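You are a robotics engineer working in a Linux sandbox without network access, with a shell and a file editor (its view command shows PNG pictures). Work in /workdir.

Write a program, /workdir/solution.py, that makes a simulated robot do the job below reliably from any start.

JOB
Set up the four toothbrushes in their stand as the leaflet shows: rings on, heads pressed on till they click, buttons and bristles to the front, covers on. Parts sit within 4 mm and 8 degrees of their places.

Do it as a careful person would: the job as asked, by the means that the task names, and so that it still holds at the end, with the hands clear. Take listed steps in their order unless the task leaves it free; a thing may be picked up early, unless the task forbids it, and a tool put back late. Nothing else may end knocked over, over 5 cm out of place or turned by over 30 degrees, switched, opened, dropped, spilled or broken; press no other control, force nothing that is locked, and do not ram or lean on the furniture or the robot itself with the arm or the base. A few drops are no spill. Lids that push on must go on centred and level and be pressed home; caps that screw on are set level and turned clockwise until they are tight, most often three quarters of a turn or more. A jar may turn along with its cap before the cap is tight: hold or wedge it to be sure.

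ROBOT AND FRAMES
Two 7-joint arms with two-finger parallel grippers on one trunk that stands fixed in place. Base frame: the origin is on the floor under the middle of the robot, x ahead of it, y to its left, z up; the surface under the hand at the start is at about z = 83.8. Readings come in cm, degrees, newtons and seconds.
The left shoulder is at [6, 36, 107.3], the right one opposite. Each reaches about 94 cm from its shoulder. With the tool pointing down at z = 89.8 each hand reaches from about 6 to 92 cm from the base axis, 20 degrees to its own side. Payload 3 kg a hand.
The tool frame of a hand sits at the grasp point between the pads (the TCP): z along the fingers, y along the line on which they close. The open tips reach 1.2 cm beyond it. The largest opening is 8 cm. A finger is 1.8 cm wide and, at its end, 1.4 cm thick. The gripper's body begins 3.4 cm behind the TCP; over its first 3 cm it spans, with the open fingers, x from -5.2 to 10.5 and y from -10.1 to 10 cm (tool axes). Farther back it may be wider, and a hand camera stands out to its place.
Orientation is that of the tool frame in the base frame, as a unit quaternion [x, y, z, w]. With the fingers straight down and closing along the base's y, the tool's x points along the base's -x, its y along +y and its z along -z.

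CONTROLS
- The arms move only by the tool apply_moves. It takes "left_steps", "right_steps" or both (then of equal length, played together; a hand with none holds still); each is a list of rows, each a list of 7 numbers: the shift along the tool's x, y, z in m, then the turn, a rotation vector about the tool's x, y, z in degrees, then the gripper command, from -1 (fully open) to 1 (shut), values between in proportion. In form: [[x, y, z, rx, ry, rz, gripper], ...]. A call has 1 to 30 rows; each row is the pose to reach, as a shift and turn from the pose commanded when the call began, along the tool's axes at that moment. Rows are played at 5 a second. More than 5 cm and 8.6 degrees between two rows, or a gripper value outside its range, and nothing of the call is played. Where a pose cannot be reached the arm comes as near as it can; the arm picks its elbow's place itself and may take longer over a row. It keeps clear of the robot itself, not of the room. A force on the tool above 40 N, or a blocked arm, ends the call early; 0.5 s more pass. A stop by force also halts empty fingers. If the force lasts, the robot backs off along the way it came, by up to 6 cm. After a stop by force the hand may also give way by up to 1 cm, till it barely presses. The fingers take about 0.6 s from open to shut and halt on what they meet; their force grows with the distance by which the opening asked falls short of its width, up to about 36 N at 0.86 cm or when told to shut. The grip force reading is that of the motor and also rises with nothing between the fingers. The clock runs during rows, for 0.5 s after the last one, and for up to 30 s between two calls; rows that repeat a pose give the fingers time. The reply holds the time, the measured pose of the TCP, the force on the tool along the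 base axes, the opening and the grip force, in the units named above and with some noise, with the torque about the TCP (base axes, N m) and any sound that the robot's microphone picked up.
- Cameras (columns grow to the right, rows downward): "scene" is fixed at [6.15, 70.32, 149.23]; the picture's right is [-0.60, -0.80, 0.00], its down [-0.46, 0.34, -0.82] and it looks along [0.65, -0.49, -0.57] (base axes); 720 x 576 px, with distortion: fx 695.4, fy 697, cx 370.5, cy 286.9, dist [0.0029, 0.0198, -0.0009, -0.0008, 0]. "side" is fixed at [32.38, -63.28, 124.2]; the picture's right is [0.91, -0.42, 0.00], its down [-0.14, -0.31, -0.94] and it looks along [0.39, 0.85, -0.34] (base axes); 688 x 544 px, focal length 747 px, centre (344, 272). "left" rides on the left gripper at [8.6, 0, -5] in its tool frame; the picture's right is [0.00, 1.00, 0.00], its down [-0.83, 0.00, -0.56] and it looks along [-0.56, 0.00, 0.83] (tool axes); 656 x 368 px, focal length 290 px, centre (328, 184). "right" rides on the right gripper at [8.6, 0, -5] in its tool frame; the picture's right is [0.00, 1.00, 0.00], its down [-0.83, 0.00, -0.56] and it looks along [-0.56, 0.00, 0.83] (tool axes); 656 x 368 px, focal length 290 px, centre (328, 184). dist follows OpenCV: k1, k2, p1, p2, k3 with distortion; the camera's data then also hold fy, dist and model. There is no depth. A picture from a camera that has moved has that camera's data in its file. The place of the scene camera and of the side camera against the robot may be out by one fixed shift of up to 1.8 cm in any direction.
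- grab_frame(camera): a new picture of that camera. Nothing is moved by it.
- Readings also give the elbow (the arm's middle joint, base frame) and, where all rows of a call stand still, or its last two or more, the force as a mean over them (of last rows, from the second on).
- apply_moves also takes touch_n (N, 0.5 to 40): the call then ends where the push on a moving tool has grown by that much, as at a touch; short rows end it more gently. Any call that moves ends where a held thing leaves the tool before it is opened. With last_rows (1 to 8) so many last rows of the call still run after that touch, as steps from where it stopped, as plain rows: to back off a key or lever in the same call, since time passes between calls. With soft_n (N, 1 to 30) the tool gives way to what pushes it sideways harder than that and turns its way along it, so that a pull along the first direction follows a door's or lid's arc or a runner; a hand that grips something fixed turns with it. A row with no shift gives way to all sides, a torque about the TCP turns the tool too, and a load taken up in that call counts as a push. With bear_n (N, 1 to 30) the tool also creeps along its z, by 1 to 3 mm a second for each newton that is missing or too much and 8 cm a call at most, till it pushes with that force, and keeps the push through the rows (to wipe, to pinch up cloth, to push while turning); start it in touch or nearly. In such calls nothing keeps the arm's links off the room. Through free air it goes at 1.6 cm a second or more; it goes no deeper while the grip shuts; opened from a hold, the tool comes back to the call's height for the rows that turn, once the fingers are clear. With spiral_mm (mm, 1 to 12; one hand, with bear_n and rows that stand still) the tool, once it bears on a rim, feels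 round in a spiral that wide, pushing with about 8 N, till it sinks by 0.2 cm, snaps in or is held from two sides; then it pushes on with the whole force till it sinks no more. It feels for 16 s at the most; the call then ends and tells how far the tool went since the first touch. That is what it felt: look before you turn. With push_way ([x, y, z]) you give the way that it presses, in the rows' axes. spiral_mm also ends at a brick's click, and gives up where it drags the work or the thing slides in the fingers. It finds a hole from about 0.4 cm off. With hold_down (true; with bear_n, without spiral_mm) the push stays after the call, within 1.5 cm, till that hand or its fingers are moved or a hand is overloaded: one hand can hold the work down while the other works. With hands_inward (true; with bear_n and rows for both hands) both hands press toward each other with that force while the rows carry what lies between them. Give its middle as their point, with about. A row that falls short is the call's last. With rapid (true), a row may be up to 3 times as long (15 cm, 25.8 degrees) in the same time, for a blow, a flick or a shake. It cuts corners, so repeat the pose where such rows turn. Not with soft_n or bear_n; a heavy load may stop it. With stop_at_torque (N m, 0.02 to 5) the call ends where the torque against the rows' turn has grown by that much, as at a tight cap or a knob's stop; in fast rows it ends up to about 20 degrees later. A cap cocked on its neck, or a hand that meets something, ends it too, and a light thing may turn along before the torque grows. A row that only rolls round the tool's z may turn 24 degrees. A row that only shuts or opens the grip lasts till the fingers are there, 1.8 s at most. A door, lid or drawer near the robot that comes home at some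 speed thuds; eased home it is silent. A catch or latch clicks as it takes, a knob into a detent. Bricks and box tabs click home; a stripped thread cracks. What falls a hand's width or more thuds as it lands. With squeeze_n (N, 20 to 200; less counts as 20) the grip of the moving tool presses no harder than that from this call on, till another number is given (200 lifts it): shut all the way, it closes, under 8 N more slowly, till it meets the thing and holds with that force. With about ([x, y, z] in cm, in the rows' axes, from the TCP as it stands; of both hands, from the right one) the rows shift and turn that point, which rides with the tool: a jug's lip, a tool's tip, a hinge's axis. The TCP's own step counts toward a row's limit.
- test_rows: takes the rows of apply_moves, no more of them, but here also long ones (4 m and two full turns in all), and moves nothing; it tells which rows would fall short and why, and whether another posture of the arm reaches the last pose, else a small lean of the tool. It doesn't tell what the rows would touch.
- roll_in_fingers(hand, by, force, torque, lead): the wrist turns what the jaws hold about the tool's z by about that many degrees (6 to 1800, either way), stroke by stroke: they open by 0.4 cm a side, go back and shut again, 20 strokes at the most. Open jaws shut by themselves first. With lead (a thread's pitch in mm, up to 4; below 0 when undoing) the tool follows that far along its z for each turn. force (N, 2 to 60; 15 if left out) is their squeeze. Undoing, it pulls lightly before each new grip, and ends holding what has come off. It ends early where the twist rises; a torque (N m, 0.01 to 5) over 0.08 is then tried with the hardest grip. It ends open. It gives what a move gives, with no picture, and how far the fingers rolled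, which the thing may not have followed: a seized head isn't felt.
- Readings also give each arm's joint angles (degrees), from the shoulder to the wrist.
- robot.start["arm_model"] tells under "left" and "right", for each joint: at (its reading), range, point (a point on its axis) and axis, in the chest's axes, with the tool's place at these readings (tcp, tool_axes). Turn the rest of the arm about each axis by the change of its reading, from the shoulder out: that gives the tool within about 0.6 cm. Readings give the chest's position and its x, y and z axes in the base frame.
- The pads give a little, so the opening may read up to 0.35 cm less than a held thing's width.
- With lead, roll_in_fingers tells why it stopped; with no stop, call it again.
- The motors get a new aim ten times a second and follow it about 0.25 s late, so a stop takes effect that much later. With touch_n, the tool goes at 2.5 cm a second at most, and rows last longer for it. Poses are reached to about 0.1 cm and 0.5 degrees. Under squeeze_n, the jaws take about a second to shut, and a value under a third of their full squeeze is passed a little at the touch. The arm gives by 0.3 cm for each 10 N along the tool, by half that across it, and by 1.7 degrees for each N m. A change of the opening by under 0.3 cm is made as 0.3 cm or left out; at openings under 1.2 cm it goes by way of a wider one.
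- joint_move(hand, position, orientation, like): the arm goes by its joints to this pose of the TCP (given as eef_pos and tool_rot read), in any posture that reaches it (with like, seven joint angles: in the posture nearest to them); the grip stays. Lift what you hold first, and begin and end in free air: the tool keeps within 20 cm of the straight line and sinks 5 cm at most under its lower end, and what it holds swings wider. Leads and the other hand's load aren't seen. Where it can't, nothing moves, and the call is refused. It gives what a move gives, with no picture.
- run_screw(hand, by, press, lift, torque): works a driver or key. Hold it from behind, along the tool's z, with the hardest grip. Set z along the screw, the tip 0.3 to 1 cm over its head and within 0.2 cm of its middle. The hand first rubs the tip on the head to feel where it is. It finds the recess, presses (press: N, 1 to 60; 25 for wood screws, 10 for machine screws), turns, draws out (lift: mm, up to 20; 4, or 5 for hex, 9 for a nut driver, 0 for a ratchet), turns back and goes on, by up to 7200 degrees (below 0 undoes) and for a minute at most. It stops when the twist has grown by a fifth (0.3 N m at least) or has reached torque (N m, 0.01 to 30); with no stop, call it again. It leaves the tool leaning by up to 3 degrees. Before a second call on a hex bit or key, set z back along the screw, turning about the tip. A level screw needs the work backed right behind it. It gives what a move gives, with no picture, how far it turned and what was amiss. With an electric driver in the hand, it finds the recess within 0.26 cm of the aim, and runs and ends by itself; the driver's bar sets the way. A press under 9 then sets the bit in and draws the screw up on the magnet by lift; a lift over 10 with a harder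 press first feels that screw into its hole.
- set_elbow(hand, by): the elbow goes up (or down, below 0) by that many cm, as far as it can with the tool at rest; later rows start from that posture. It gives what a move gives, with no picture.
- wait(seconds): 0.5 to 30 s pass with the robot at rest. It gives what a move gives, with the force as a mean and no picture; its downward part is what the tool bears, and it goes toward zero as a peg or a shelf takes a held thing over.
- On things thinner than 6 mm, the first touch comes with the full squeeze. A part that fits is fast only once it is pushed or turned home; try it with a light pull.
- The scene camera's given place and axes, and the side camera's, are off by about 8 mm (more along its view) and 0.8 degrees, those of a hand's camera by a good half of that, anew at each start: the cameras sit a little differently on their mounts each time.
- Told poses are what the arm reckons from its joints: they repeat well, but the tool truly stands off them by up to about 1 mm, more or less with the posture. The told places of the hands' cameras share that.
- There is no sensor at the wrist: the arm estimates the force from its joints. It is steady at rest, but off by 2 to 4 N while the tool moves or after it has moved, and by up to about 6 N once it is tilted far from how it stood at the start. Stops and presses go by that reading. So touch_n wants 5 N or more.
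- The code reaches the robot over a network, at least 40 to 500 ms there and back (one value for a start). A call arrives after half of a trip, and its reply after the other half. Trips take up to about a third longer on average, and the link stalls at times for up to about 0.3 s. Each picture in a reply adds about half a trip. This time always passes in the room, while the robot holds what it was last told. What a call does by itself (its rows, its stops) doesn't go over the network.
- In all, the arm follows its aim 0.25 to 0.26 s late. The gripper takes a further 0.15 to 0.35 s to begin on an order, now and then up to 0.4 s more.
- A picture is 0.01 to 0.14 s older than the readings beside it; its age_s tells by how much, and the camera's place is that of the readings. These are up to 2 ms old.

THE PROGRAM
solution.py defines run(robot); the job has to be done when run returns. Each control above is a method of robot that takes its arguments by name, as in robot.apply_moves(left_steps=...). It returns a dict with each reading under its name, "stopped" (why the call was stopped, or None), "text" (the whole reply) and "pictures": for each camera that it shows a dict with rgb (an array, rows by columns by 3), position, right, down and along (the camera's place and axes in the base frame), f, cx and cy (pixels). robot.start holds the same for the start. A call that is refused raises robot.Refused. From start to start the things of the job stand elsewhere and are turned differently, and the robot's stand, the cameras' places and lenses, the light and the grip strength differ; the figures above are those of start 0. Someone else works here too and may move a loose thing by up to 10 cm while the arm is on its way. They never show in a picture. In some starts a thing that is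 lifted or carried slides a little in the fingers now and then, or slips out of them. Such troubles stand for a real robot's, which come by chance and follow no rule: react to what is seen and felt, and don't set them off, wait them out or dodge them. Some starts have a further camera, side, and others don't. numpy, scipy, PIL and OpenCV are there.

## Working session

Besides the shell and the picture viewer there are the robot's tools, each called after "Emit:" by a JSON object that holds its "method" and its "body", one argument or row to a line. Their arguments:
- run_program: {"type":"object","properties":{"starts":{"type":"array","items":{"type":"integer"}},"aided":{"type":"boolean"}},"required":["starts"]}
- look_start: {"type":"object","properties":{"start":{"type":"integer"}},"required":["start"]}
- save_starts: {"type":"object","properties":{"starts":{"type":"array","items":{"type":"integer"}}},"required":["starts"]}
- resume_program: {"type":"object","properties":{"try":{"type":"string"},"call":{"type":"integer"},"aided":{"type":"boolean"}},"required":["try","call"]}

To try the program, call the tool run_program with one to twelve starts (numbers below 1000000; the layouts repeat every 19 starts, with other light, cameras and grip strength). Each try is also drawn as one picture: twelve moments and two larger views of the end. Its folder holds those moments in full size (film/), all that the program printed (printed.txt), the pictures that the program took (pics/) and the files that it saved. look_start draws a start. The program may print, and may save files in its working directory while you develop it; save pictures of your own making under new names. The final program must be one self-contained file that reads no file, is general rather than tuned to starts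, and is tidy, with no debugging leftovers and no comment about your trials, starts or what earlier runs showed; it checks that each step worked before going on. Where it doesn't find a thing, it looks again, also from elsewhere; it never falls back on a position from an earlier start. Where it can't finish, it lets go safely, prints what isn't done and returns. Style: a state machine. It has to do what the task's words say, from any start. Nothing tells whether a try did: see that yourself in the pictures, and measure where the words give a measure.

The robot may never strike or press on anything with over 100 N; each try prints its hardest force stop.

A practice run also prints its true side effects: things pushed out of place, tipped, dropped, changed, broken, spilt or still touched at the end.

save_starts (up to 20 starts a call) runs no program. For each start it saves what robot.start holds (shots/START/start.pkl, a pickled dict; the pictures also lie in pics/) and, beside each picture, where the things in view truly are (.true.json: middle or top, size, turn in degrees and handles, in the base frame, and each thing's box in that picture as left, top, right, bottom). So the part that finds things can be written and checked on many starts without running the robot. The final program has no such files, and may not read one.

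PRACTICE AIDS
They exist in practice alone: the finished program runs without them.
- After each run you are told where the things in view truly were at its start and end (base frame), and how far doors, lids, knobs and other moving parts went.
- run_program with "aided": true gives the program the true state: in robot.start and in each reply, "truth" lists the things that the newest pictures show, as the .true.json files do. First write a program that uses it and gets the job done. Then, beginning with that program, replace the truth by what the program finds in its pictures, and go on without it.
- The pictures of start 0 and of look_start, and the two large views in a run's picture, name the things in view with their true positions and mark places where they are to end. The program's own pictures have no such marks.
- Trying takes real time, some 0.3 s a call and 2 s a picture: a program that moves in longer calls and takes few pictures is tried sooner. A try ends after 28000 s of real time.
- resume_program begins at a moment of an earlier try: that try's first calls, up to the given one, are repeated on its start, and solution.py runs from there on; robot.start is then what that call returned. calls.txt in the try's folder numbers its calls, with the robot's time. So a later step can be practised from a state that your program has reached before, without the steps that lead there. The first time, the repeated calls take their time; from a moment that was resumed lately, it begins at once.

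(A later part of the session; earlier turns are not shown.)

```bash
cd /workdir; wc -l src/*; cat src/30_arm.py; cat src/50_job.py
```

```text
   113 src/00_head.py
   199 src/10_shapes.py
   420 src/20_vision.py
   338 src/25_finding.py
   187 src/30_arm.py
   573 src/40_room.py
   150 src/45_stock.py
   424 src/50_job.py
  2404 total


# --------------------------------------------------------------------------- arms

class Setback(Exception):
    """A step didn't go as planned."""


UPPER_ARM, ELBOW_OFFSET, FOREARM, WRIST_OFFSET, HAND_LENGTH = 32.66, 8.25, 39.28, 8.8, 21.04
LONGEST_STRETCH = 71.5
MIDDLE_ROLL, ROLL_PLAY = -45.0, 152.0


class Posture:
    """How an arm stands, elbow up, with its tool at a pose.

    With a `lean` below 0 the upper arm leans back, and the shoulder may swing round to its stop.
    With an `excess` above 0 the arm is at or beyond one of its limits.
    """

    def __init__(self, shoulder, tool):
        along = tool[:3, 2]
        self.flange = tool[:3, 3] - HAND_LENGTH * along
        forearm = self.flange - shoulder
        for _ in range(3):
            outward = forearm - (forearm @ along) * along
            outward /= norm(outward)
            self.wrist = self.flange - WRIST_OFFSET * outward
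            self.stretch = norm(self.wrist - shoulder)
            line = (self.wrist - shoulder) / self.stretch
            above = UP - line[2] * line
            run = min(UPPER_ARM, (UPPER_ARM ** 2 - FOREARM ** 2 + self.stretch ** 2) / (2 * self.stretch))
            self.elbow = shoulder + run * line + math.sqrt(UPPER_ARM ** 2 - run ** 2) * above / norm(above)
            forearm = (self.wrist - self.elbow) / norm(self.wrist - self.elbow)
        self.across = np.cross(outward, along)
        self.lean = (self.elbow - shoulder) @ heading(bearing(line)) - ELBOW_OFFSET
        roll = np.sign(shoulder[1]) * math.degrees(math.atan2(-outward @ tool[:3, 1], -outward @ tool[:3, 0]))
        self.roll = wrap(roll - MIDDLE_ROLL) + MIDDLE_ROLL
        self.bend = angle_between(forearm, along)
        self.swivel = angle_between(np.cross(forearm, along), np.cross(forearm, shoulder - self.elbow))
        self.excess = max(self.stretch - LONGEST_STRETCH, 30 - self.stretch, (self.swivel - 135) / 10,
                          max(abs(self.roll - MIDDLE_ROLL) - ROLL_PLAY, 14 - self.bend, self.bend - 148) / 10)
        self.possible = self.excess < 0

    def distance(self, points):
        """Least distance of the points from the forearm and the wrist."""
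        least = np.inf
        for start, end in ((self.elbow, self.wrist + 7 * self.across), (self.elbow, self.wrist - 7 * self.across),
                           (self.wrist, self.flange)):
            share = np.clip((points - start) @ (end - start) / norm(end - start) ** 2, 0, 1)
            least = min(least, norm(points - start - share[:, None] * (end - start)).min(initial=np.inf) - 6.0)
        return least


def between(first, second, share):
    swing = turn_vector(second @ inverse(first))
    return pose(first[:3, 3] + share * (second[:3, 3] - first[:3, 3]), turn(share * swing) @ first[:3, :3])


def paced(path, step):
    """Poses a row apart along a path, `step` apart at the most, easing off at both its ends."""
    ends = np.cumsum([0, *(max(distance / step, angle / 7.5, 0.05) for distance, angle in map(apart, path, path[1:]))])
    shares = np.linspace(0, 1, math.ceil(1.5 * ends[-1]) + 1)[1:]
    marks = np.interp((3 - 2 * shares) * shares ** 2 * ends[-1], ends, range(len(path)))
    legs = np.minimum(marks.astype(int), len(path) - 2)
    return [between(path[leg], path[leg + 1], mark - leg) for leg, mark in zip(legs, marks)]


class Arm:
    """One arm, with its latest readings and its camera."""

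    def __init__(self, robot, side, readings):
        self.robot = robot
        self.side = side
        self.readings = readings
        self.sign = 1 if side == "left" else -1
        self.shoulder = np.array(readings["chest position"]) + [6.0, 36.0 * self.sign, 0.0]
        self.camera = Camera()
        self.calibrated = False
        self.first_joints = list(readings[side + "_joint angles"])
        self.grip = 1 - self.gap / 4
        self.load = None
        self.in_hand = None

    @property
    def tool(self):
        rotation = Rotation.from_quat(self.readings[self.side + "_tool_rot"])
        return pose(self.readings[self.side + "_eef_pos"], rotation.as_matrix())

    @property
    def gap(self):
        return min(8.0, max(0.0, self.readings[self.side + "_finger_gap"]))

    @property
    def span(self):
        """The opening that the fingers have or are about to take."""
        return self.gap if self.load else 4 * (1 - self.grip)

    def rows(self, poses):
        steps = [inverse(self.tool) @ each for each in poses]
        return {self.side + "_steps": [[*map(float, step[:3, 3] / 100), *map(float, turn_vector(step)), self.grip]
                                       for step in steps]}

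    def play(self, poses, **options):
        """Plays one row for each pose. Returns why the call stopped early, if it did."""
        reply = self.robot.apply_moves(**self.rows(poses), **options)
        self.readings.update(reply, heard=reply.get("heard", ""))
        if self.load and self.gap < 0.2:
            lost, self.load = self.load, None
            raise Setback(f"the {lost} slipped out of the fingers")
        if self.load and "left the tool" in (reply["stopped"] or ""):
            raise Setback(f"the {self.load} slid in the fingers")
        return reply["stopped"]

    def follow(self, path):
        """Goes through the poses of a path: slowly with a load, else briskly from corner to corner."""
        if self.load:
            poses = paced([self.tool, *path], 1.1 if self.load.kind == "handle" else 1.8)
        else:
            poses = [each for leg in zip([self.tool, *path], path) for each in paced(leg, 3.5)]
        poses.append(poses[-1])
        for first in range(0, len(poses), 29):
            part = poses[first:first + 29]
            stopped = self.play([between(self.tool, part[0], 0.5), *part] if first else part)
            if stopped or any(np.greater(apart(self.tool, part[-1]), (2, 8))):
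                raise Setback(f"the {self.side} arm didn't get through: {stopped or 'it fell short'}")
        if any(np.greater(apart(self.tool, path[-1]), (0.12, 0.8))):
            self.play([path[-1]] * 2)

    def twisted(self):
        """Whether the elbow has wandered far from its usual place."""
        return norm(Posture(self.shoulder, self.tool).elbow - self.readings[self.side + "_elbow"]) > 12

    def untwist(self, goal):
        """Goes through free air to a pose, into the posture that the arm had at first."""
        self.readings.update(self.robot.joint_move(
            hand=self.side, position=goal[:3, 3].tolist(),
            orientation=Rotation.from_matrix(goal[:3, :3]).as_quat().tolist(), like=self.first_joints))

    def feel_towards(self, goal, force, step=0.35):
        """Goes slowly to a pose. Returns whether it met something on the way."""
        count = int(np.clip(apart(self.tool, goal)[0] / step, 2, 28))
        poses = [between(self.tool, goal, min(1, i / count)) for i in range(1, count + 2)]
        return bool(self.play(poses, touch_n=force))

    def lower_to(self, goal, force, slack):
        """Feels its way down to a pose. Returns whether it got within `slack` of it.

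        The force reading is unsteady, so a first stop on the way is tried again, slower and a little harder.
        """
        for push, step in ((force, 0.35), (force + 3, 0.15)):
            self.feel_towards(goal, push, step)
            if self.tool[2, 3] < goal[2, 3] + slack:
                return True
        return False

    def feel_round(self):
        """Bears down on a rim and feels round in a spiral for the way in."""
        self.play([self.tool] * 3, bear_n=10, spiral_mm=5, push_way=[float(share) for share in -self.tool[2, :3]])

    def press_towards(self, goal, force):
        """Presses down towards a pose that lies beyond a stop, then takes the push off. Returns what was heard."""
        stopped = self.feel_towards(goal, force, step=0.15)
        heard = self.readings["heard"]
        if not stopped:  # the next rows count from the pose that was asked for, not from where the tool got
            self.play([raised(self.tool, self.tool[2, 3] - goal[2, 3] - 0.15)] * 2)
        return heard

    def aim_opening(self, gap):
        """Sets the opening that the fingers take during the next move."""
        self.grip = 1 - gap / 4

    def open_to(self, gap):
        self.aim_opening(gap)
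        self.load = None
        self.play([self.tool] * 3)

    def shut(self):
        self.grip = 1.0
        self.play([self.tool] * 3)

    def held_body(self):
        return (self.load.shape, self.tool @ self.in_hand) if self.load else None

    def look(self):
        picture = self.robot.grab_frame(camera=self.side)["pictures"][self.side]
        return View(picture, self.camera, self.tool, self.gap, self.held_body())


# --------------------------------------------------------------------------- the job

SAFE_HEIGHT = 25.0
PARKING = (61.0, 52.0, 27.0)
# For each round of looking and each hand: x, y, azimuth and pitch of its viewpoints.
VIEWPOINTS = (
    {"left": ((63, 62, -20, 0), (64, 52, 10, 0), (66, 42, -45, 0), (67, 30, 0, -25), (66, 18, 45, 0), (66, 8, 0, 15)),
     "right": ((63, -40, 20, 0), (64, -30, -10, 0), (66, -20, 45, 0), (66, -14, 0, -22), (66, -4, -45, 0),
               (66, 2, 0, 15))},
    {"left": ((68, 66, 0, 12), (70, 52, 30, 5), (60, 40, 0, -15), (72, 32, -30, 8), (72, 20, 25, 8),
              (62, 10, -20, -10)),
     "right": ((68, -44, 0, 12), (70, -32, -30, 5), (60, -22, 0, -15), (72, -14, 30, 8), (68, -2, -25, 10),
               (60, 2, 20, -10))},
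)
MOST_SETBACKS = 30
MOST_TRIES = 6


class Job:
    """The state machine. Each state is a method that returns the next state, or None at the end.

    One part:    choose > approach > grasp > carry > align > insert (> press) > let_go > verify (> twist) > choose
    A relay:     choose > approach > grasp > carry > align > put_down > let_go > choose
    Looking:     choose > survey, examine or inspect > choose; the job ends only after an inspection
    A Setback:   any state > recover > choose, or with a part in the hand > regain > carry or leave_load
    """

    def __init__(self, robot):
        readings = dict(robot.start)
        self.robot = robot
        self.arms = [Arm(robot, side, readings) for side in ("left", "right")]
        self.room = Room()
        self.move = None
        self.way_out = None
        self.surveyed = False
        self.inspected = True
        self.setbacks = 0
        self.tries = collections.Counter()
        self.failed_ways = []
        self.flaws = {}

    def run(self):
        state = self.choose
        while state and self.setbacks <= MOST_SETBACKS + MOST_TRIES:
            try:
                state = state()
            except (Setback, self.robot.Refused) as setback:
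                print(f"Setback: {setback}.")
                self.setbacks += 1
                self.surveyed = self.inspected = False
                if self.move:
                    self.tries[self.move.step] += 1
                    self.failed_ways.append(self.move.way)
                state = self.recover
        self.finish()

    # ---- getting about

    def travel(self, arm, goal):
        path = Route(self.room, arm, goal).find()
        if path is None:
            raise Setback(f"there is no clear way for the {arm.side} hand")
        arm.follow(path)

    def park(self, arm):
        """Takes a hand out of the way; by its joints, from over everything, if there is no other way."""
        goal = tool_pose([PARKING[0], PARKING[1] * arm.sign, self.room.ground.height + PARKING[2]], 0, -12)
        if arm.twisted() or Route(self.room, arm, goal).find() is None:
            (x, y, z), top = arm.tool[:3, 3], Obstacles(self.room).top
            self.lift_clear(arm, least=top + 2 - z)
            arm.follow([pose((min(x, PARKING[0] + 5), y, max(z, top + 7)), arm.tool[:3, :3])])
            arm.untwist(shifted(goal, (-5, (y - goal[1, 3]) / 2, 4)))
        if apart(arm.tool, goal)[0] > 2:
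            self.travel(arm, goal)
        if arm.twisted():
            arm.untwist(goal)

    def make_way_for(self, arm):
        for other in self.arms:
            if other is not arm or arm.twisted():
                self.park(other)

    def withdraw(self):
        """Lifts the working hand from between things, if that is where it is."""
        way_out, self.way_out = self.way_out, None
        if way_out is not None:
            self.move.arm.follow([way_out])

    def lift_clear(self, arm, least):
        """Lifts a hand straight up, by `least` and then till it has room, as far as the arm reaches."""
        obstacles, goal = Obstacles(self.room), arm.tool
        for rise in np.arange(0.4, max(least, 0) + 6, 0.4):
            done = rise > least and obstacles.in_passing(arm, goal) > CLEARANCE
            if done or Posture(arm.shoulder, raised(arm.tool, rise)).stretch > LONGEST_STRETCH:
                break
            goal = raised(arm.tool, rise)
        arm.follow([goal])

    def look_from(self, arm, tools):
        """Views from those of the poses that the hand can get to."""
        self.make_way_for(arm)
        arm.aim_opening(8)
        for tool in tools:
            path = Route(self.room, arm, tool).find()
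            if path:
                arm.follow(path)
                yield arm.look()

    def front_views(self):
        """Views of the whole stand from before it, each from another side."""
        stand, choices = self.room.stand.frame, []
        for arm, aside, distance in itertools.product(self.arms, (0, -25, 25, -50, 50), (8, 12)):
            azimuth = yaw_of(stand) + 180 + aside
            tool = tool_pose(stand[:3, 3] + UP * (SAFE_HEIGHT + 1) - distance * heading(azimuth), azimuth, 22)
            choices.append((strain(arm, tool, 0) + abs(aside) / 25 - distance / 8, aside, arm, tool))
        used = set()
        for cost, aside, arm, tool in sorted(choices, key=lambda choice: choice[0]):
            if cost < np.inf and aside not in used:
                used.add(aside)
                yield from self.look_from(arm, [tool])

    def corner_views(self, cover):
        """Close views of a cover from each of its corners that a hand can get to."""
        obstacles, last = Obstacles(self.room), None
        for corner in range(45, 360, 90):
            choices = [(np.inf, None, None)]
            for arm, pitch, distance in itertools.product(self.arms, (10, -5, -20), (5, 9, 14, 20)):
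                tool = tool_pose(cover.place, yaw_of(cover.frame) + corner, pitch) @ pose((0, 0, -distance))
                if obstacles.from_arm(arm, tool, 8) > 1:
                    choices.append((strain(arm, tool, 0) + distance / 2 - pitch / 10 - 2 * (arm is last), arm, tool))
            cost, last, tool = min(choices, key=lambda choice: choice[0])
            if cost < np.inf:
                yield from self.look_from(last, [tool])

    # ---- states: looking and planning

    def survey(self):
        """Finds the stand and all loose parts; the first time it also calibrates the cameras."""
        room, views, missing = self.room, [], []
        for viewpoints in VIEWPOINTS:
            for arm in self.arms:
                views += self.look_from(arm, [tool_pose((x, y, room.ground.height + SAFE_HEIGHT), azimuth, pitch)
                                              for x, y, azimuth, pitch in viewpoints[arm.side]])
                if not arm.calibrated:
                    points = calibrate([view for view in views if view.camera is arm.camera])
                    if points is not None:
                        arm.calibrated = True
                        room.ground.add_points(points)
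            missing = take_stock(room, views)
            if not missing and all(arm.calibrated for arm in self.arms):
                break
        if "stand" in missing:
            raise Setback("the stand doesn't show")
        if missing:
            print("Not found so far:", ", ".join(missing))
        if room.ground.backdrop is None:
            farthest = max(thing.place[0] for thing in room.things())
            room.ground.backdrop = find_backdrop(triangulate(views), room.ground.height, farthest)
        self.surveyed = True
        return self.choose if self.inspected else self.inspect

    def inspect(self):
        """Makes sure that all that has been fitted is still in its place."""
        room = self.room
        unseen = [part for part in room.parts if part.slot is not None]
        for view in itertools.islice(self.front_views(), 3 if unseen else 0):
            found = sight_fitted(room, room.stand, view, loose=2)
            if found.support < LEAST_SUPPORT:
                raise Setback("the stand is no longer where it was")
            room.shift_thing(room.stand, found.frame)
            unseen = [part for part in unseen if not in_place(room, part, view)]
            if not unseen:
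                break
        if unseen:
            unseen = [part for part in unseen if part.kind != "head" or not room.fitted("cover", part.slot)]
            room.take_off(unseen)
            raise Setback(f"not in place: {', '.join(map(str, unseen))}")
        self.inspected = True
        return self.choose

    def examine(self):
        """Finds out which way up the covers lie that have strayed."""
        for cover in self.room.loose("cover"):
            if cover.in_doubt:
                cover.in_doubt = False
                cover.frame = sight_cover(self.room, cover, list(self.corner_views(cover)))
        return self.choose

    def choose(self):
        begun, self.move = self.move and self.move.relay and self.move.step, None
        if self.setbacks > MOST_SETBACKS:
            return None
        if not self.surveyed:
            return self.survey
        hopeless = {slot for (_, slot), count in self.tries.items() if count >= MOST_TRIES}
        steps = [(kind, slot) for kind, slot in self.room.open_steps() if slot not in hopeless]
        if not steps:
            return None if self.inspected else self.inspect
        kind = steps[0][0]
        if any(part.in_doubt for part in self.room.loose(kind)):
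            return self.examine
        slots = [begun[1]] if begun in steps else [slot for each, slot in steps if each == kind]
        self.move = Planner(self.room, self.arms, self.failed_ways).next_move(kind, slots)
        if self.move is None:
            self.tries.update({(kind, slot): MOST_TRIES / 2 for slot in slots})
            raise Setback(f"no {kind} that is still needed was found within reach")
        return self.approach

    # ---- states: taking a part to its place

    def approach(self):
        """Brings the hand over the part and looks at it from close by."""
        move, arm, part = self.move, self.move.arm, self.move.part
        self.make_way_for(arm)
        arm.aim_opening(move.opening)
        for _ in range(3):
            self.travel(arm, move.at_part(move.grip.hover))
            frame = sight_loose(self.room, part, arm.look())
            if frame is None:
                raise Setback(f"the {part} is no longer where it was")
            part.frame = frame
            if np.all(np.less(apart(arm.tool, move.at_part(move.grip.hover)), (0.8, 10))):
                return self.grasp
        raise Setback(f"the {part} doesn't show clearly")

    def grasp(self):
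        move, arm, part = self.move, self.move.arm, self.move.part
        goal = move.at_part(0)
        arm.follow([move.at_part(move.grip.hover)])
        self.way_out = arm.tool
        if not arm.lower_to(goal, 6, 0.3):
            raise Setback(f"the fingers met something on their way down to the {part}")
        in_hand = inverse(raised(goal, arm.tool[2, 3] - goal[2, 3])) @ goal @ move.in_hand(part.frame)
        arm.shut()
        widest = move.opening - 0.5 if fallen(part.frame) else move.grip.width + 0.25
        if not move.grip.width - 0.25 < arm.gap < widest:
            raise Setback(f"the fingers didn't close on the {part} as they should")
        self.room.parts.remove(part)
        arm.load, arm.in_hand, self.way_out = part, in_hand, None
        arm.follow([raised(arm.tool, 1.0 if fallen(part.frame) else move.grip.lift)])
        return self.carry

    def carry(self):
        self.travel(self.move.arm, self.move.before_target())
        return self.align

    def align(self):
        """Looks at the held part and its seat together, and brings the one over the other."""
        move, arm, room = self.move, self.move.arm, self.room
        for _ in range(4):
            view = arm.look()
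            held = sight_held(room, arm, view)
            if held.support > LEAST_SUPPORT:
                arm.in_hand = inverse(view.tool) @ held.frame
            elif not fallen(move.part.frame):
                raise Setback(f"the {move.part} doesn't show in the fingers")
            if not move.relay:
                view.load = arm.held_body()
                self.sight_seat(view)
            if np.all(np.less(apart(view.tool @ arm.in_hand, move.before_target() @ arm.in_hand), (0.5, 5))):
                arm.follow([move.over_target()])
                self.way_out = move.at_target(move.grip.hover)
                return self.put_down if move.relay else self.insert
            arm.follow([move.before_target()])
        raise Setback(f"the {move.part} can't be brought over its place")

    def sight_seat(self, view):
        move, room = self.move, self.room
        base, seat = room.base(*move.step), room.seat(*move.step)
        found = sight_fitted(room, base, view)
        if found.support < 0.5:
            found = max(found, sight_fitted(room, base, view, loose=3), key=lambda each: each.support)
        if found.support < LEAST_SUPPORT:
            raise Setback(f"the {base} is no longer where it was")
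        seen = levelled(found.frame @ inverse(base.frame) @ seat, move.grip.entry)
        room.shift_thing(base, found.frame)
        turned = wrap(yaw_of(room.seat(*move.step)) - yaw_of(move.target), 360 / len(move.grip.spins))
        move.target = upright(seen[:3, 3], yaw_of(move.target) + turned * (move.part.kind != "ring"))

    def put_down(self):
        if not self.move.arm.lower_to(self.move.at_target(-0.5), 5, 1.0):
            raise Setback(f"the {self.move.part} met something above the counter")
        return self.let_go

    def insert(self):
        """Lowers the held part into or onto its seat."""
        move, arm, grip = self.move, self.move.arm, self.move.grip
        seen, line_of_sight = move.target, heading(bearing(arm.tool[:3, 1]) - 90)
        for beside in (0.0, -0.25, 0.25):  # along its line of sight the camera judges least well
            if beside and move.part.kind == "handle":
                arm.feel_round()
                move.target = shifted(move.target, (arm.tool - move.at_target(0))[:3, 3] * [1, 1, 0])
            elif beside:
                move.target, height = shifted(seen, beside * line_of_sight), (arm.tool - move.at_target(0))[2, 3]
                arm.follow([raised(arm.tool, 0.5), move.at_target(height + 0.5)])
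            if arm.lower_to(move.at_target(-grip.beyond), 6, grip.beyond + grip.slack):
                if move.part.kind == "handle" and (move.at_target(0) - arm.tool)[2, 3] > 0.45:
                    raise Setback(f"the {move.part} didn't meet the floor of its hole")
                return self.press if move.part.kind == "head" else self.let_go
        raise Setback(f"the {move.part} didn't go down to its seat")

    def press(self):
        """Presses a head on till it clicks."""
        move = self.move
        if not any("snap" in move.arm.press_towards(move.at_target(-1.8), force) for force in (30, 36, 39)):
            self.flaws[move.step] = "didn't click"
        return self.let_go

    def let_go(self):
        move, arm, part = self.move, self.move.arm, self.move.part
        was_fallen, part.frame = fallen(part.frame), move.target.copy()
        part.in_doubt = was_fallen and part.kind == "cover"
        if not move.relay:
            part.frame[2, 3], part.slot = self.room.seat(*move.step)[2, 3], move.slot
        self.room.parts.append(part)
        self.inspected = self.inspected and move.relay
        self.surveyed = self.surveyed and not was_fallen
        arm.open_to(move.grip.opening if was_fallen else move.grip.release)
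        self.withdraw()
        return self.choose if move.relay else self.verify

    def verify(self):
        """Looks whether the part is in its place and faces the front."""
        move, part, room = self.move, self.move.part, self.room
        view = move.arm.look()
        found = sight_fitted(room, part, view)
        if part.kind == "handle" and found.support_of("button") < LEAST_SUPPORT:
            room.shift_thing(part, seek_front(part, view))
            found = sight_fitted(room, part, view)
        if not borne_out(found, part):
            raise Setback(f"the {part} doesn't show in its place")
        room.shift_thing(part, found.frame)
        if part.kind in ("handle", "head") and abs(room.askew(part)) > 4.5:
            if abs(room.askew_brush(move.slot)) > 1.5 and move.twists < 20:
                return self.twist
            if abs(room.askew(part)) > 8:
                self.flaws[move.step] = "doesn't face the front"
        return self.choose

    def twist(self):
        """Turns a brush in its hole towards the front, as far as the hand can in one stroke."""
        move, arm, room = self.move, self.move.arm, self.room
        handle, obstacles = room.fitted("handle", move.slot), Obstacles(room, move.part)
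        move.twists += 1
        move.target[:2, 3] = move.part.frame[:2, 3]
        for share in (1.0, 0.6, 0.3):
            stroke = share * np.clip(-room.askew_brush(move.slot), -30, 30)
            lead = wrap(yaw_of(move.part.frame) - yaw_of(move.target)) if move.part.kind == "head" else -stroke / 2
            first, last = spun(move.at_target(0), lead), spun(move.at_target(0), lead + stroke)
            tools = [raised(tool, rise) for tool in (first, last) for rise in (0, move.grip.hover)]
            if all(Posture(arm.shoulder, tool).possible and obstacles.from_arm(arm, tool, move.grip.release) > 0.1
                   for tool in tools):
                break
        arm.follow([raised(first, move.grip.hover)])
        self.way_out = arm.tool
        if not arm.lower_to(first, 6, 0.3):
            raise Setback(f"the fingers met something on their way down to the {move.part}")
        arm.shut()
        arm.follow([last])
        room.shift_thing(handle, spun(handle.frame, stroke))
        self.way_out = raised(last, move.grip.hover)
        arm.open_to(move.grip.release)
        self.withdraw()
        return self.verify

    # ---- states: getting over a setback

    def recover(self):
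        """Gets the hand free. Everything is looked at again once it is empty."""
        if self.move:
            arm = self.move.arm
            if arm.load:
                return self.regain
            arm.open_to(max(arm.span, self.move.grip.release))
            self.way_out = None
            self.lift_clear(arm, least=self.move.grip.hover / 2)
        return self.choose

    def regain(self):
        """Finds out how the part sits in the fingers now, and goes on with it or puts it down."""
        move, arm = self.move, self.move.arm
        found = sight_held(self.room, arm, arm.look(), slid=True)
        if found.support > LEAST_SUPPORT:
            arm.in_hand = inverse(arm.tool) @ found.frame
        elif self.tries[move.step] > 1:
            return self.leave_load
        self.way_out = None
        self.lift_clear(arm, least=0)
        to_seat = not move.relay and self.tries[move.step] % 3 != 0 and self.setbacks <= MOST_SETBACKS
        onward = Planner(self.room, self.arms, self.failed_ways).onward(move, to_seat)
        if onward is None or self.tries[move.step] > MOST_TRIES + 1:
            return self.leave_load
        self.move = onward
        return self.carry

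    def leave_load(self):
        """Lowers the held part onto whatever is under it and lets go of it there."""
        arm = self.move.arm
        shape, frame = arm.held_body()
        height = apply(frame, shape.corners)[:, 2].min() - self.room.ground.height
        arm.feel_towards(raised(arm.tool, -height - 0.3), 5)
        arm.open_to(self.move.grip.opening)
        return self.recover

    def finish(self):
        steps = [functools.partial(self.park, arm) for arm in self.arms]
        if self.move:
            steps[:0] = [self.leave_load, self.recover] if self.move.arm.load else [self.recover]
        for step in steps:
            try:
                step()
            except (Setback, self.robot.Refused) as setback:
                print(f"While clearing away: {setback}.")
        faults = {**self.flaws, **dict.fromkeys(self.room.open_steps(), "isn't fitted")}
        for (kind, slot), fault in faults.items():
            print(f"Not done: the {kind} of brush {slot + 1} from the left {fault}.")
        if not faults:
            print("All four brushes are set up.")


def run(robot):
    Job(robot).run()
```

```bash
cd /workdir; cat src/00_head.py; cat src/45_stock.py; cat runs/032_start21/dev.txt | cut -c1-220 | tail -60
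```

```text
"""Sets up four electric toothbrushes in their stand: handles, rings, heads, covers.

Lengths are in cm and angles in degrees. Poses are 4 x 4 matrices. The frame of a part has
its origin in the middle of its foot, z up its axis and x towards its front.
"""
import collections
import copy
import dataclasses
import functools
import itertools
import math

import cv2
import numpy as np
from scipy.optimize import least_squares, linear_sum_assignment
from scipy.sparse import coo_matrix, csgraph
from scipy.spatial import ConvexHull, KDTree
from scipy.spatial.transform import Rotation

UP = np.array([0.0, 0.0, 1.0])


# --------------------------------------------------------------------------- poses

def pose(position=(0, 0, 0), rotation=None):
    result = np.eye(4)
    result[:3, 3] = position
    if rotation is not None:
        result[:3, :3] = rotation
    return result


def turn(vector):
    return Rotation.from_rotvec(vector, degrees=True).as_matrix()


def turn_vector(rotation):
    return Rotation.from_matrix(rotation[:3, :3]).as_rotvec(degrees=True)


def upright(position, yaw=0.0):
    return pose(position, turn(UP * yaw))


def inverse(frame):
    return pose(-frame[:3, :3].T @ frame[:3, 3], frame[:3, :3].T)


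def apply(frame, points):
    return np.asarray(points, float) @ frame[:3, :3].T + frame[:3, 3]


def shifted(frame, by):
    return pose(frame[:3, 3] + by, frame[:3, :3])


def raised(frame, by):
    return shifted(frame, UP * by)


def spun(frame, angle):
    """The pose turned about the upright line through its origin."""
    return pose(frame[:3, 3], turn(UP * angle) @ frame[:3, :3])


def norm(vector):
    return np.linalg.norm(vector, axis=-1)


def wrap(angle, period=360.0):
    return (angle + period / 2) % period - period / 2


def bearing(vector):
    return math.degrees(math.atan2(vector[1], vector[0]))


def angle_between(first, second):
    return math.degrees(math.atan2(norm(np.cross(first, second)), first @ second))


def heading(angle):
    return np.array([math.cos(math.radians(angle)), math.sin(math.radians(angle)), 0.0])


def yaw_of(frame):
    return bearing(frame[:3, 0])


def fallen(frame):
    return frame[2, 2] < 0.75


def levelled(frame, height=0.0):
    """The upright pose that has the same yaw, and the same point at this height up its axis."""
    return upright(apply(frame, (0, 0, height)) - UP * height, yaw_of(frame))


def apart(first, second):
    """Distance and angle between two poses."""
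    return norm(first[:3, 3] - second[:3, 3]), norm(turn_vector(inverse(first) @ second))


def tool_pose(position, azimuth, pitch=0.0):
    """Fingers down, raised by `pitch` towards `azimuth`; the hand's camera is behind them."""
    along = heading(azimuth) * math.sin(math.radians(pitch)) - UP * math.cos(math.radians(pitch))
    closing = heading(azimuth + 90)
    return pose(position, np.column_stack([np.cross(closing, along), closing, along]))


def ramp(value, low, high):
    return np.clip((value - low) / (high - low), 0.0, 1.0)



# --------------------------------------------------------------------------- keeping track

LEAST_SUPPORT = 0.3
HEAD_PERCH = 1.1  # how far above its seat a head rests on its shaft until it is pressed


def find_stand_again(room, views):
    """Looks for the stand, which may have been moved with what is in it. Returns whether it shows."""
    guesses, riders = [], []
    if room.stand:
        guesses.append(room.stand.frame)
        riders = [(part.shape, inverse(room.stand.frame) @ part.frame) for part in room.parts if part.slot is not None]
    feet = [(HOLE_PLACES[part.slot], frame) for part in room.parts if part.kind == "handle" and part.slot is not None
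            for frame in find_standing("handle", part.colour, 1, views, room.ground, [])]
    for (y, frame), (other_y, other) in itertools.combinations_with_replacement(feet, 2):
        yaw = yaw_of(frame) if y == other_y else bearing((other - frame)[:3, 3] / (other_y - y)) - 90
        guesses.append(upright([*frame[:2, 3], room.ground.height], yaw) @ pose((0, -y, 0)))
    frame = find_stand(views, room.ground.height, guesses, lambda guess: [(shape, guess @ on) for shape, on in riders])
    if frame is None:
        return False
    if room.stand:
        room.shift_thing(room.stand, frame)
    else:
        room.stand = Thing("stand", "white", upright([*frame[:2, 3], room.ground.height], yaw_of(frame)))
        for kind, names, table in zip(KINDS, (HANDLE_COLOURS, RING_COLOURS), read_labels(frame, views)):
            order = linear_sum_assignment(-table - 0.3 * np.eye(len(SLOTS)))[1]
            room.colours[kind] = tuple(names[index] for index in order)
    return True


def lacking(room):
    """How many parts of each kind and colour are not accounted for."""
    wanted = collections.Counter((kind, colour) for kind in KINDS for colour in room.colours[kind])
    return wanted - collections.Counter((part.kind, part.colour) for part in room.parts)


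def note_seated(room, views):
    """Notes parts that have dropped onto their own seats. A handle or a head counts as loose there."""
    for kind, slot in room.open_steps():
        if room.base(kind, slot):
            part = Thing(kind, room.colours[kind][slot], None, None if kind in ("handle", "head") else slot)
            seat = raised(room.seat(kind, slot), HEAD_PERCH * (kind == "head"))
            guesses = [spun(seat, yaw) for yaw in (LOOKS[kind][2] if part.slot is None else (0,))]
            found = locate(part.shape, guesses, views, room.bodies(), resting(part.shape, 0.15, 10, lift=0.25))
            if found.score > LOOKS[kind][3]:
                part.frame = found.frame
                room.parts.append(part)


def take_stock(room, views):
    """Finds the stand and the loose parts afresh. Returns the names of what doesn't show."""
    room.ground.map_out(views)
    known, at_first = room.loose("cover"), room.stand is None
    room.parts = [part for part in room.parts if part.slot is not None]
    missing = [] if find_stand_again(room, views) else ["stand"]
    note_seated(room, views)
    for (kind, colour), count in lacking(room).items():
        frames = find_standing(kind, colour, count, views, room.ground, room.bodies(), room.stand and room.stand.frame)
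        room.parts += [Thing(kind, colour, frame) for frame in frames]
    for (kind, colour), count in lacking(room).items():
        if kind in ("handle", "head"):
            frames = find_lying(kind, colour, count, views, room.ground, room.bodies())
            room.parts += [Thing(kind, colour, frame) for frame in frames]
    for cover in [] if at_first else room.loose("cover"):
        same = next((old for old in known if norm((old.place - cover.place)[:2]) < 0.8), None)
        cover.in_doubt = same is None or same.in_doubt
        if same and fallen(same.frame) and not same.in_doubt:
            cover.frame = same.frame
    room.note_posts()
    return missing + [str(Thing(kind, colour, None)) for kind, colour in lacking(room).elements()]


def borne_out(found, thing):
    """Whether a fit shows the thing with its own colour. A head that has fallen may hide its bristles."""
    own = found.support - 0.2 if fallen(found.frame) else found.support_of(thing.shape.pieces[0].colour)
    return min(found.support, own) > LEAST_SUPPORT


def yaw_doubt(thing, frame, view, usual):
    """A standing handle's turn shows only from the side that has the button, a ring's not at all."""
    aside = abs(bearing(apply(inverse(frame), view.eye))) > 55 and not fallen(frame)
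    return 0.2 if thing.kind == "ring" or thing.kind == "handle" and aside else usual


def sight_loose(room, part, view):
    """The pose of a loose part from close by; None if it isn't there."""
    give = (0.15, 1.5) if fallen(part.frame) else ()
    others, doubt_at = room.neighbours(part), resting(part.shape, 0.5, yaw_doubt(part, part.frame, view, 8), *give)
    found = fit(part.shape, part.frame, [view], doubt_at(part.frame), others, reach=0.5)
    if found.support < (0.55 if part.kind == "handle" else 0.7):
        yaws = (0,) if fallen(part.frame) or part.kind == "handle" else LOOKS[part.kind][2]
        again = locate(part.shape, turned_round(part.shape, part.frame, yaws), [view], others, doubt_at)
        found = max(found, again, key=lambda each: each.support)
    return found.frame if borne_out(found, part) else None


def sight_cover(room, cover, views):
    """The pose of a cover that may lie on any of its six faces."""
    shape, middle, fits = cover.shape, pose(cover.shape.middle), []
    floor = apply(cover.frame, shape.corners)[:, 2].min()
    for rotation in (np.eye(3), turn((180, 0, 0)), *(turn(UP * yaw) @ turn((0, 90, 0)) for yaw in range(0, 360, 90))):
        guess = cover.frame @ middle @ pose(rotation=rotation) @ inverse(middle)
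        guess = raised(guess, floor - apply(guess, shape.corners)[:, 2].min())
        found = fit(shape, guess, views, resting(shape, 0.3, 8, 0.1, 1)(guess), room.neighbours(cover))
        found.score = (found.borne_out - np.where(found.colours == "mouth", 0.45, 0.6)).sum()
        fits.append(found)
    return max(fits, key=lambda found: found.score).frame


def sight_fitted(room, thing, view, loose=1.0):
    """The fit of the stand or of a part in it, which is within about `loose` times the usual doubt."""
    if thing.kind == "stand":
        doubt = resting(thing.shape, 0.3 * loose, 2 * loose, lift=0.08, lean=0.1)
    else:
        yaw = yaw_doubt(thing, thing.frame, view, 5 * loose)
        doubt = resting(thing.shape, 0.25 * loose, yaw, lift=0.08 * loose, lean=0.5 * loose)
    return fit(thing.shape, thing.frame, [view], doubt(thing.frame), room.neighbours(thing), reach=0.45 * loose)


def in_place(room, part, view):
    """Whether a fitted part shows at its seat. A cover speaks for the head that it hides."""
    shown = part.kind == "head" and room.fitted("cover", part.slot) or part
    return borne_out(sight_fitted(room, shown, view, loose=1.4), shown)


def seek_front(part, view):
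    """The pose of a part turned to where its button or bristles show best, or else out of sight."""
    frames = np.array([spun(part.frame, angle) for angle in range(0, 360, 4)])
    return frames[agreement(part.shape, frames, [view]).argmax()]


def sight_held(room, arm, view, slid=False):
    """The fit of the part in a hand. If it has `slid`, it may hang far lower and askew."""
    view = View(view.picture, view.camera, view.tool, view.gap)
    shape, frame = arm.held_body()
    about = tool_pose(view.tool[:3, 3], bearing(view.tool[:3, 1]) - 90)
    flat_sided = arm.load.kind in ("head", "cover") and not slid
    doubt = Doubt(about, (0.06, 0.06, 0.07), (0.8, 1.0, 0.2 if flat_sided else yaw_doubt(arm.load, frame, view, 3)))
    found = fit(shape, frame, [view], doubt, room.bodies(), reach=0.3)
    if slid or found.support < 0.5:
        spare = shape.corners[:, 2].max() - inverse(arm.in_hand)[2, 3] + FINGER_TIP
        guesses = [frame @ pose((0, 0, -drop)) for drop in np.arange(0, spare, 0.5)]
        loosely = Doubt(about, (0.3, 0.06, 0.3), (2.0, 3.0, 4 * doubt.sizes[5]))
        rough = locate(shape, guesses, [view], room.bodies(), lambda guess: loosely)
        again = fit(shape, rough.frame, [view], doubt, room.bodies(), reach=0.3)
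        if again.support > found.support + 0.12:
            return again
    return found
    sight_loose #114 head d [ 0.04  0.06 -0.03] 2 
      play t=1024.5 {'touch_n': 6} n=17 at [ 80.77 -22.32  89.24] left [0.02 0.   0.04] F [ 0.  -0.9  1.9] gap 3.38 heard '' 
    sight_held #115 head s 0.82/96 d [-0.05 -0.02  0.04] [-0.15  0.26 -0.  ] 
  put_down
      play t=1037.4 {'touch_n': 5} n=4 at [75.11  5.97 88.45] left [ 0.08 -0.03  0.55] F [-1.   0.1  1.4] gap 0.68 heard '' row 4 (right hand): TOUCH
== call 374 t=1040 cpu=350 head at [75.   6.  83.8] -> 2  left side 22 pitch 30 cost 3.7
    sight_loose #116 head d [-0.01  0.05 -0.01] 2 
      play t=1063.7 {'touch_n': 6} n=17 at [75.04  6.05 88.36] left [ 0.03 -0.   -0.03] F [-0.7 -0.3  0.9] gap 3.38 heard '' 
    sight_held #117 head s 0.93/89 d [ 0.    0.05 -0.02] [-0.21 -0.43 -0.  ] 
    sight_fitted #117 pink handle s 0.85/157 own 0.87 b 1.00 d [-0.07  0.11 -0.04] 1 
      play t=1076.1 {'touch_n': 6} n=9 at [ 82.19  13.43 102.83] left [ 0.06 -0.05  0.79] F [0.9 0.  0.7] gap 0.72 heard '' row 9 (left hand): TOUCH
      play t=1080.3 {'touch_n': 30} n=18 at [ 82.18  13.35 102.06] left [ 0.05 -0.13  1.82] F [ 0.5  0.9 24.9] gap 0.72 heard 'snap' 
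      play t=1081.4 {} n=2 at [ 82.2   13.49 102.08] left [ 0.02  0.14 -1.65] F [ 0.6 -1.   3.7] gap 0.72 heard '' 
    sight_fitted #118 head s 0.88/197 own 0.95 b 0.00 d [ 0.05 -0.07  0.01] -0 
== call 392 t=1085 cpu=352 head at [81.41 -9.19 84.6 ] -> 3  right side 22 pitch 35 cost 8.0
    sight_loose #119 head d [0.03 0.11 0.01] -5 
      play t=1106.4 {'touch_n': 6} n=17 at [81.39 -9.05 89.19] left [-0.04 -0.   -0.02] F [-0.2 -0.8  0.3] gap 3.38 heard '' 
    sight_held #120 head s 0.91/96 d [0.06 0.06 0.01] [ 0.17 -0.81 -0.  ] 
    sight_fitted #120 purple handle s 0.89/154 own 0.88 b 0.88 d [ 0.14  0.05 -0.03] -0 
      play t=1123.3 {'touch_n': 6} n=9 at [ 83.17   8.7  103.4 ] left [-0.01  0.02  1.35] F [-1.1 -0.3  1. ] gap 0.7 heard '' row 7 (right hand): TOUCH
      play t=1128.4 {'touch_n': 30} n=22 at [ 83.18   8.7  102.12] left [-0.    0.02  1.87] F [-0.9 -0.7 22.8] gap 0.7 heard 'snap' 
      play t=1129.6 {} n=2 at [ 83.2    8.68 102.12] left [ 0.02 -0.02 -1.72] F [-0.4  0.3  2.8] gap 0.7 heard '' 
    sight_fitted #121 head s 0.84/185 own 0.96 b 0.00 d [ 0.29  0.23 -0.06] -1 
== call 412 t=1133 cpu=355 cover at [ 72.06 -15.31  84.55] -> 3  left side 0 pitch 30 cost 2.9
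    sight_loose #122 cover d [ 0.04  0.07 -0.01] -0 
      play t=1157.5 {'touch_n': 6} n=13 at [ 72.05 -15.29  86.98] left [-0.04 -0.05 -0.05] F [-0.9 -1.4  1.5] gap 3.83 heard '' 
    sight_held #123 cover s 0.96/115 d [ 0.04  0.07 -0.09] [ 0.25 -0.82 -0.  ] 
    sight_fitted #123 head s 0.91/190 own 0.96 b 0.00 d [-0.37 -0.18 -0.01] -2 
      play t=1176.1 {'touch_n': 6} n=10 at [ 82.82   8.62 105.05] left [ 0.01 -0.01  0.08] F [ 1.5 -0.3  4.9] gap 2.23 heard '' 
    sight_fitted #124 cover s 0.86/107 own 0.86 b 0.00 d [ 0.08  0.04 -0.07] 2 
== call 429 t=1179 cpu=358 cover at [72.43 -8.69 84.55] -> 2  left side 0 pitch 25 cost 1.9
    sight_loose #125 cover d [ 0.03  0.03 -0.02] -1 
      play t=1189.0 {'touch_n': 6} n=13 at [72.53 -8.68 86.96] left [ 0.08 -0.01 -0.03] F [-0.3 -0.6  2.3] gap 3.83 heard '' 
    sight_held #126 cover s 0.97/111 d [-0.05  0.04  0.04] [-0.07  0.31 -0.  ] 
    sight_fitted #126 head s 0.93/178 own 0.94 b 0.00 d [-0.   -0.   -0.02] -1 
      play t=1206.6 {'touch_n': 6} n=9 at [ 81.96  13.39 104.9 ] left [ 0.03 -0.02  0.08] F [-0.2 -1.   2.5] gap 2.23 heard '' 
    sight_fitted #127 cover s 0.87/105 own 0.87 b 0.00 d [ 0.01 -0.06 -0.07] 1 
== call 443 t=1210 cpu=360 cover at [72.78 -2.09 84.53] -> 1  left side 0 pitch 20 cost 1.4
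    sight_loose #128 cover d [ 0.01  0.02 -0.01] 0 
      play t=1219.7 {'touch_n': 6} n=14 at [72.74 -2.09 86.86] left [-0.04 -0.02 -0.08] F [ 0.7 -2.3  1.2] gap 3.83 heard '' 
    sight_held #129 cover s 1.00/96 d [0.06 0.07 0.05] [ 0.54 -0.29  0.02] 
    sight_fitted #129 head s 0.91/168 own 0.92 b 0.00 d [-0.1   0.04 -0.05] 1 
      play t=1237.4 {'touch_n': 6} n=9 at [ 81.04  18.44 104.81] left [0.02 0.01 0.12] F [ 0.7 -1.   3.3] gap 2.25 heard '' 
    sight_fitted #130 cover s 0.89/101 own 0.89 b 0.00 d [-0.03  0.02 -0.08] 0 
  inspect
    sight_fitted #131 stand s 0.92/212 own 0.91 b 0.00 d [-0.01  0.01 -0.  ] 1 
    sight_fitted #131 purple handle s 0.95/77 own 0.93 b 1.00 d [-0.14 -0.06 -0.03] 2 
    sight_fitted #131 pink handle s 0.97/77 own 0.96 b 1.00 d [ 0.01 -0.07  0.02] 0 
    sight_fitted #131 black handle s 0.92/76 own 0.89 b 1.00 d [ 0.11  0.02 -0.03] -3 
    sight_fitted #131 teal handle s 0.97/131 own 0.98 b 1.00 d [ 0.03  0.05 -0.03] -1 
    sight_fitted #131 orange ring s 0.88/28 own 0.88 b 0.00 d [-0.09  0.01 -0.02] -0 
    sight_fitted #131 red ring s 0.88/24 own 0.88 b 0.00 d [ 0.01  0.07 -0.02] 0 
    sight_fitted #131 green ring s 0.96/24 own 0.96 b 0.00 d [ 0.09 -0.11 -0.01] 0 
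    sight_fitted #131 cover s 0.87/55 own 0.87 b 0.00 d [ 0.14  0.05 -0.02] 1 
    sight_fitted #131 cover s 0.89/55 own 0.89 b 0.00 d [ 0.04 -0.02 -0.04] -1 
    sight_fitted #131 cover s 0.95/57 own 0.95 b 0.00 d [ 0.05 -0.12 -0.07] -2 
    sight_fitted #131 cover s 0.95/57 own 0.95 b 0.00 d [ 0.05 -0.12 -0.07] -2 
    sight_fitted #131 cover s 0.89/55 own 0.89 b 0.00 d [ 0.04 -0.02 -0.04] -1 
    sight_fitted #131 cover s 0.87/55 own 0.87 b 0.00 d [ 0.14  0.05 -0.02] 1 
end t=1249 cpu=363 pics=132 setbacks=3
```

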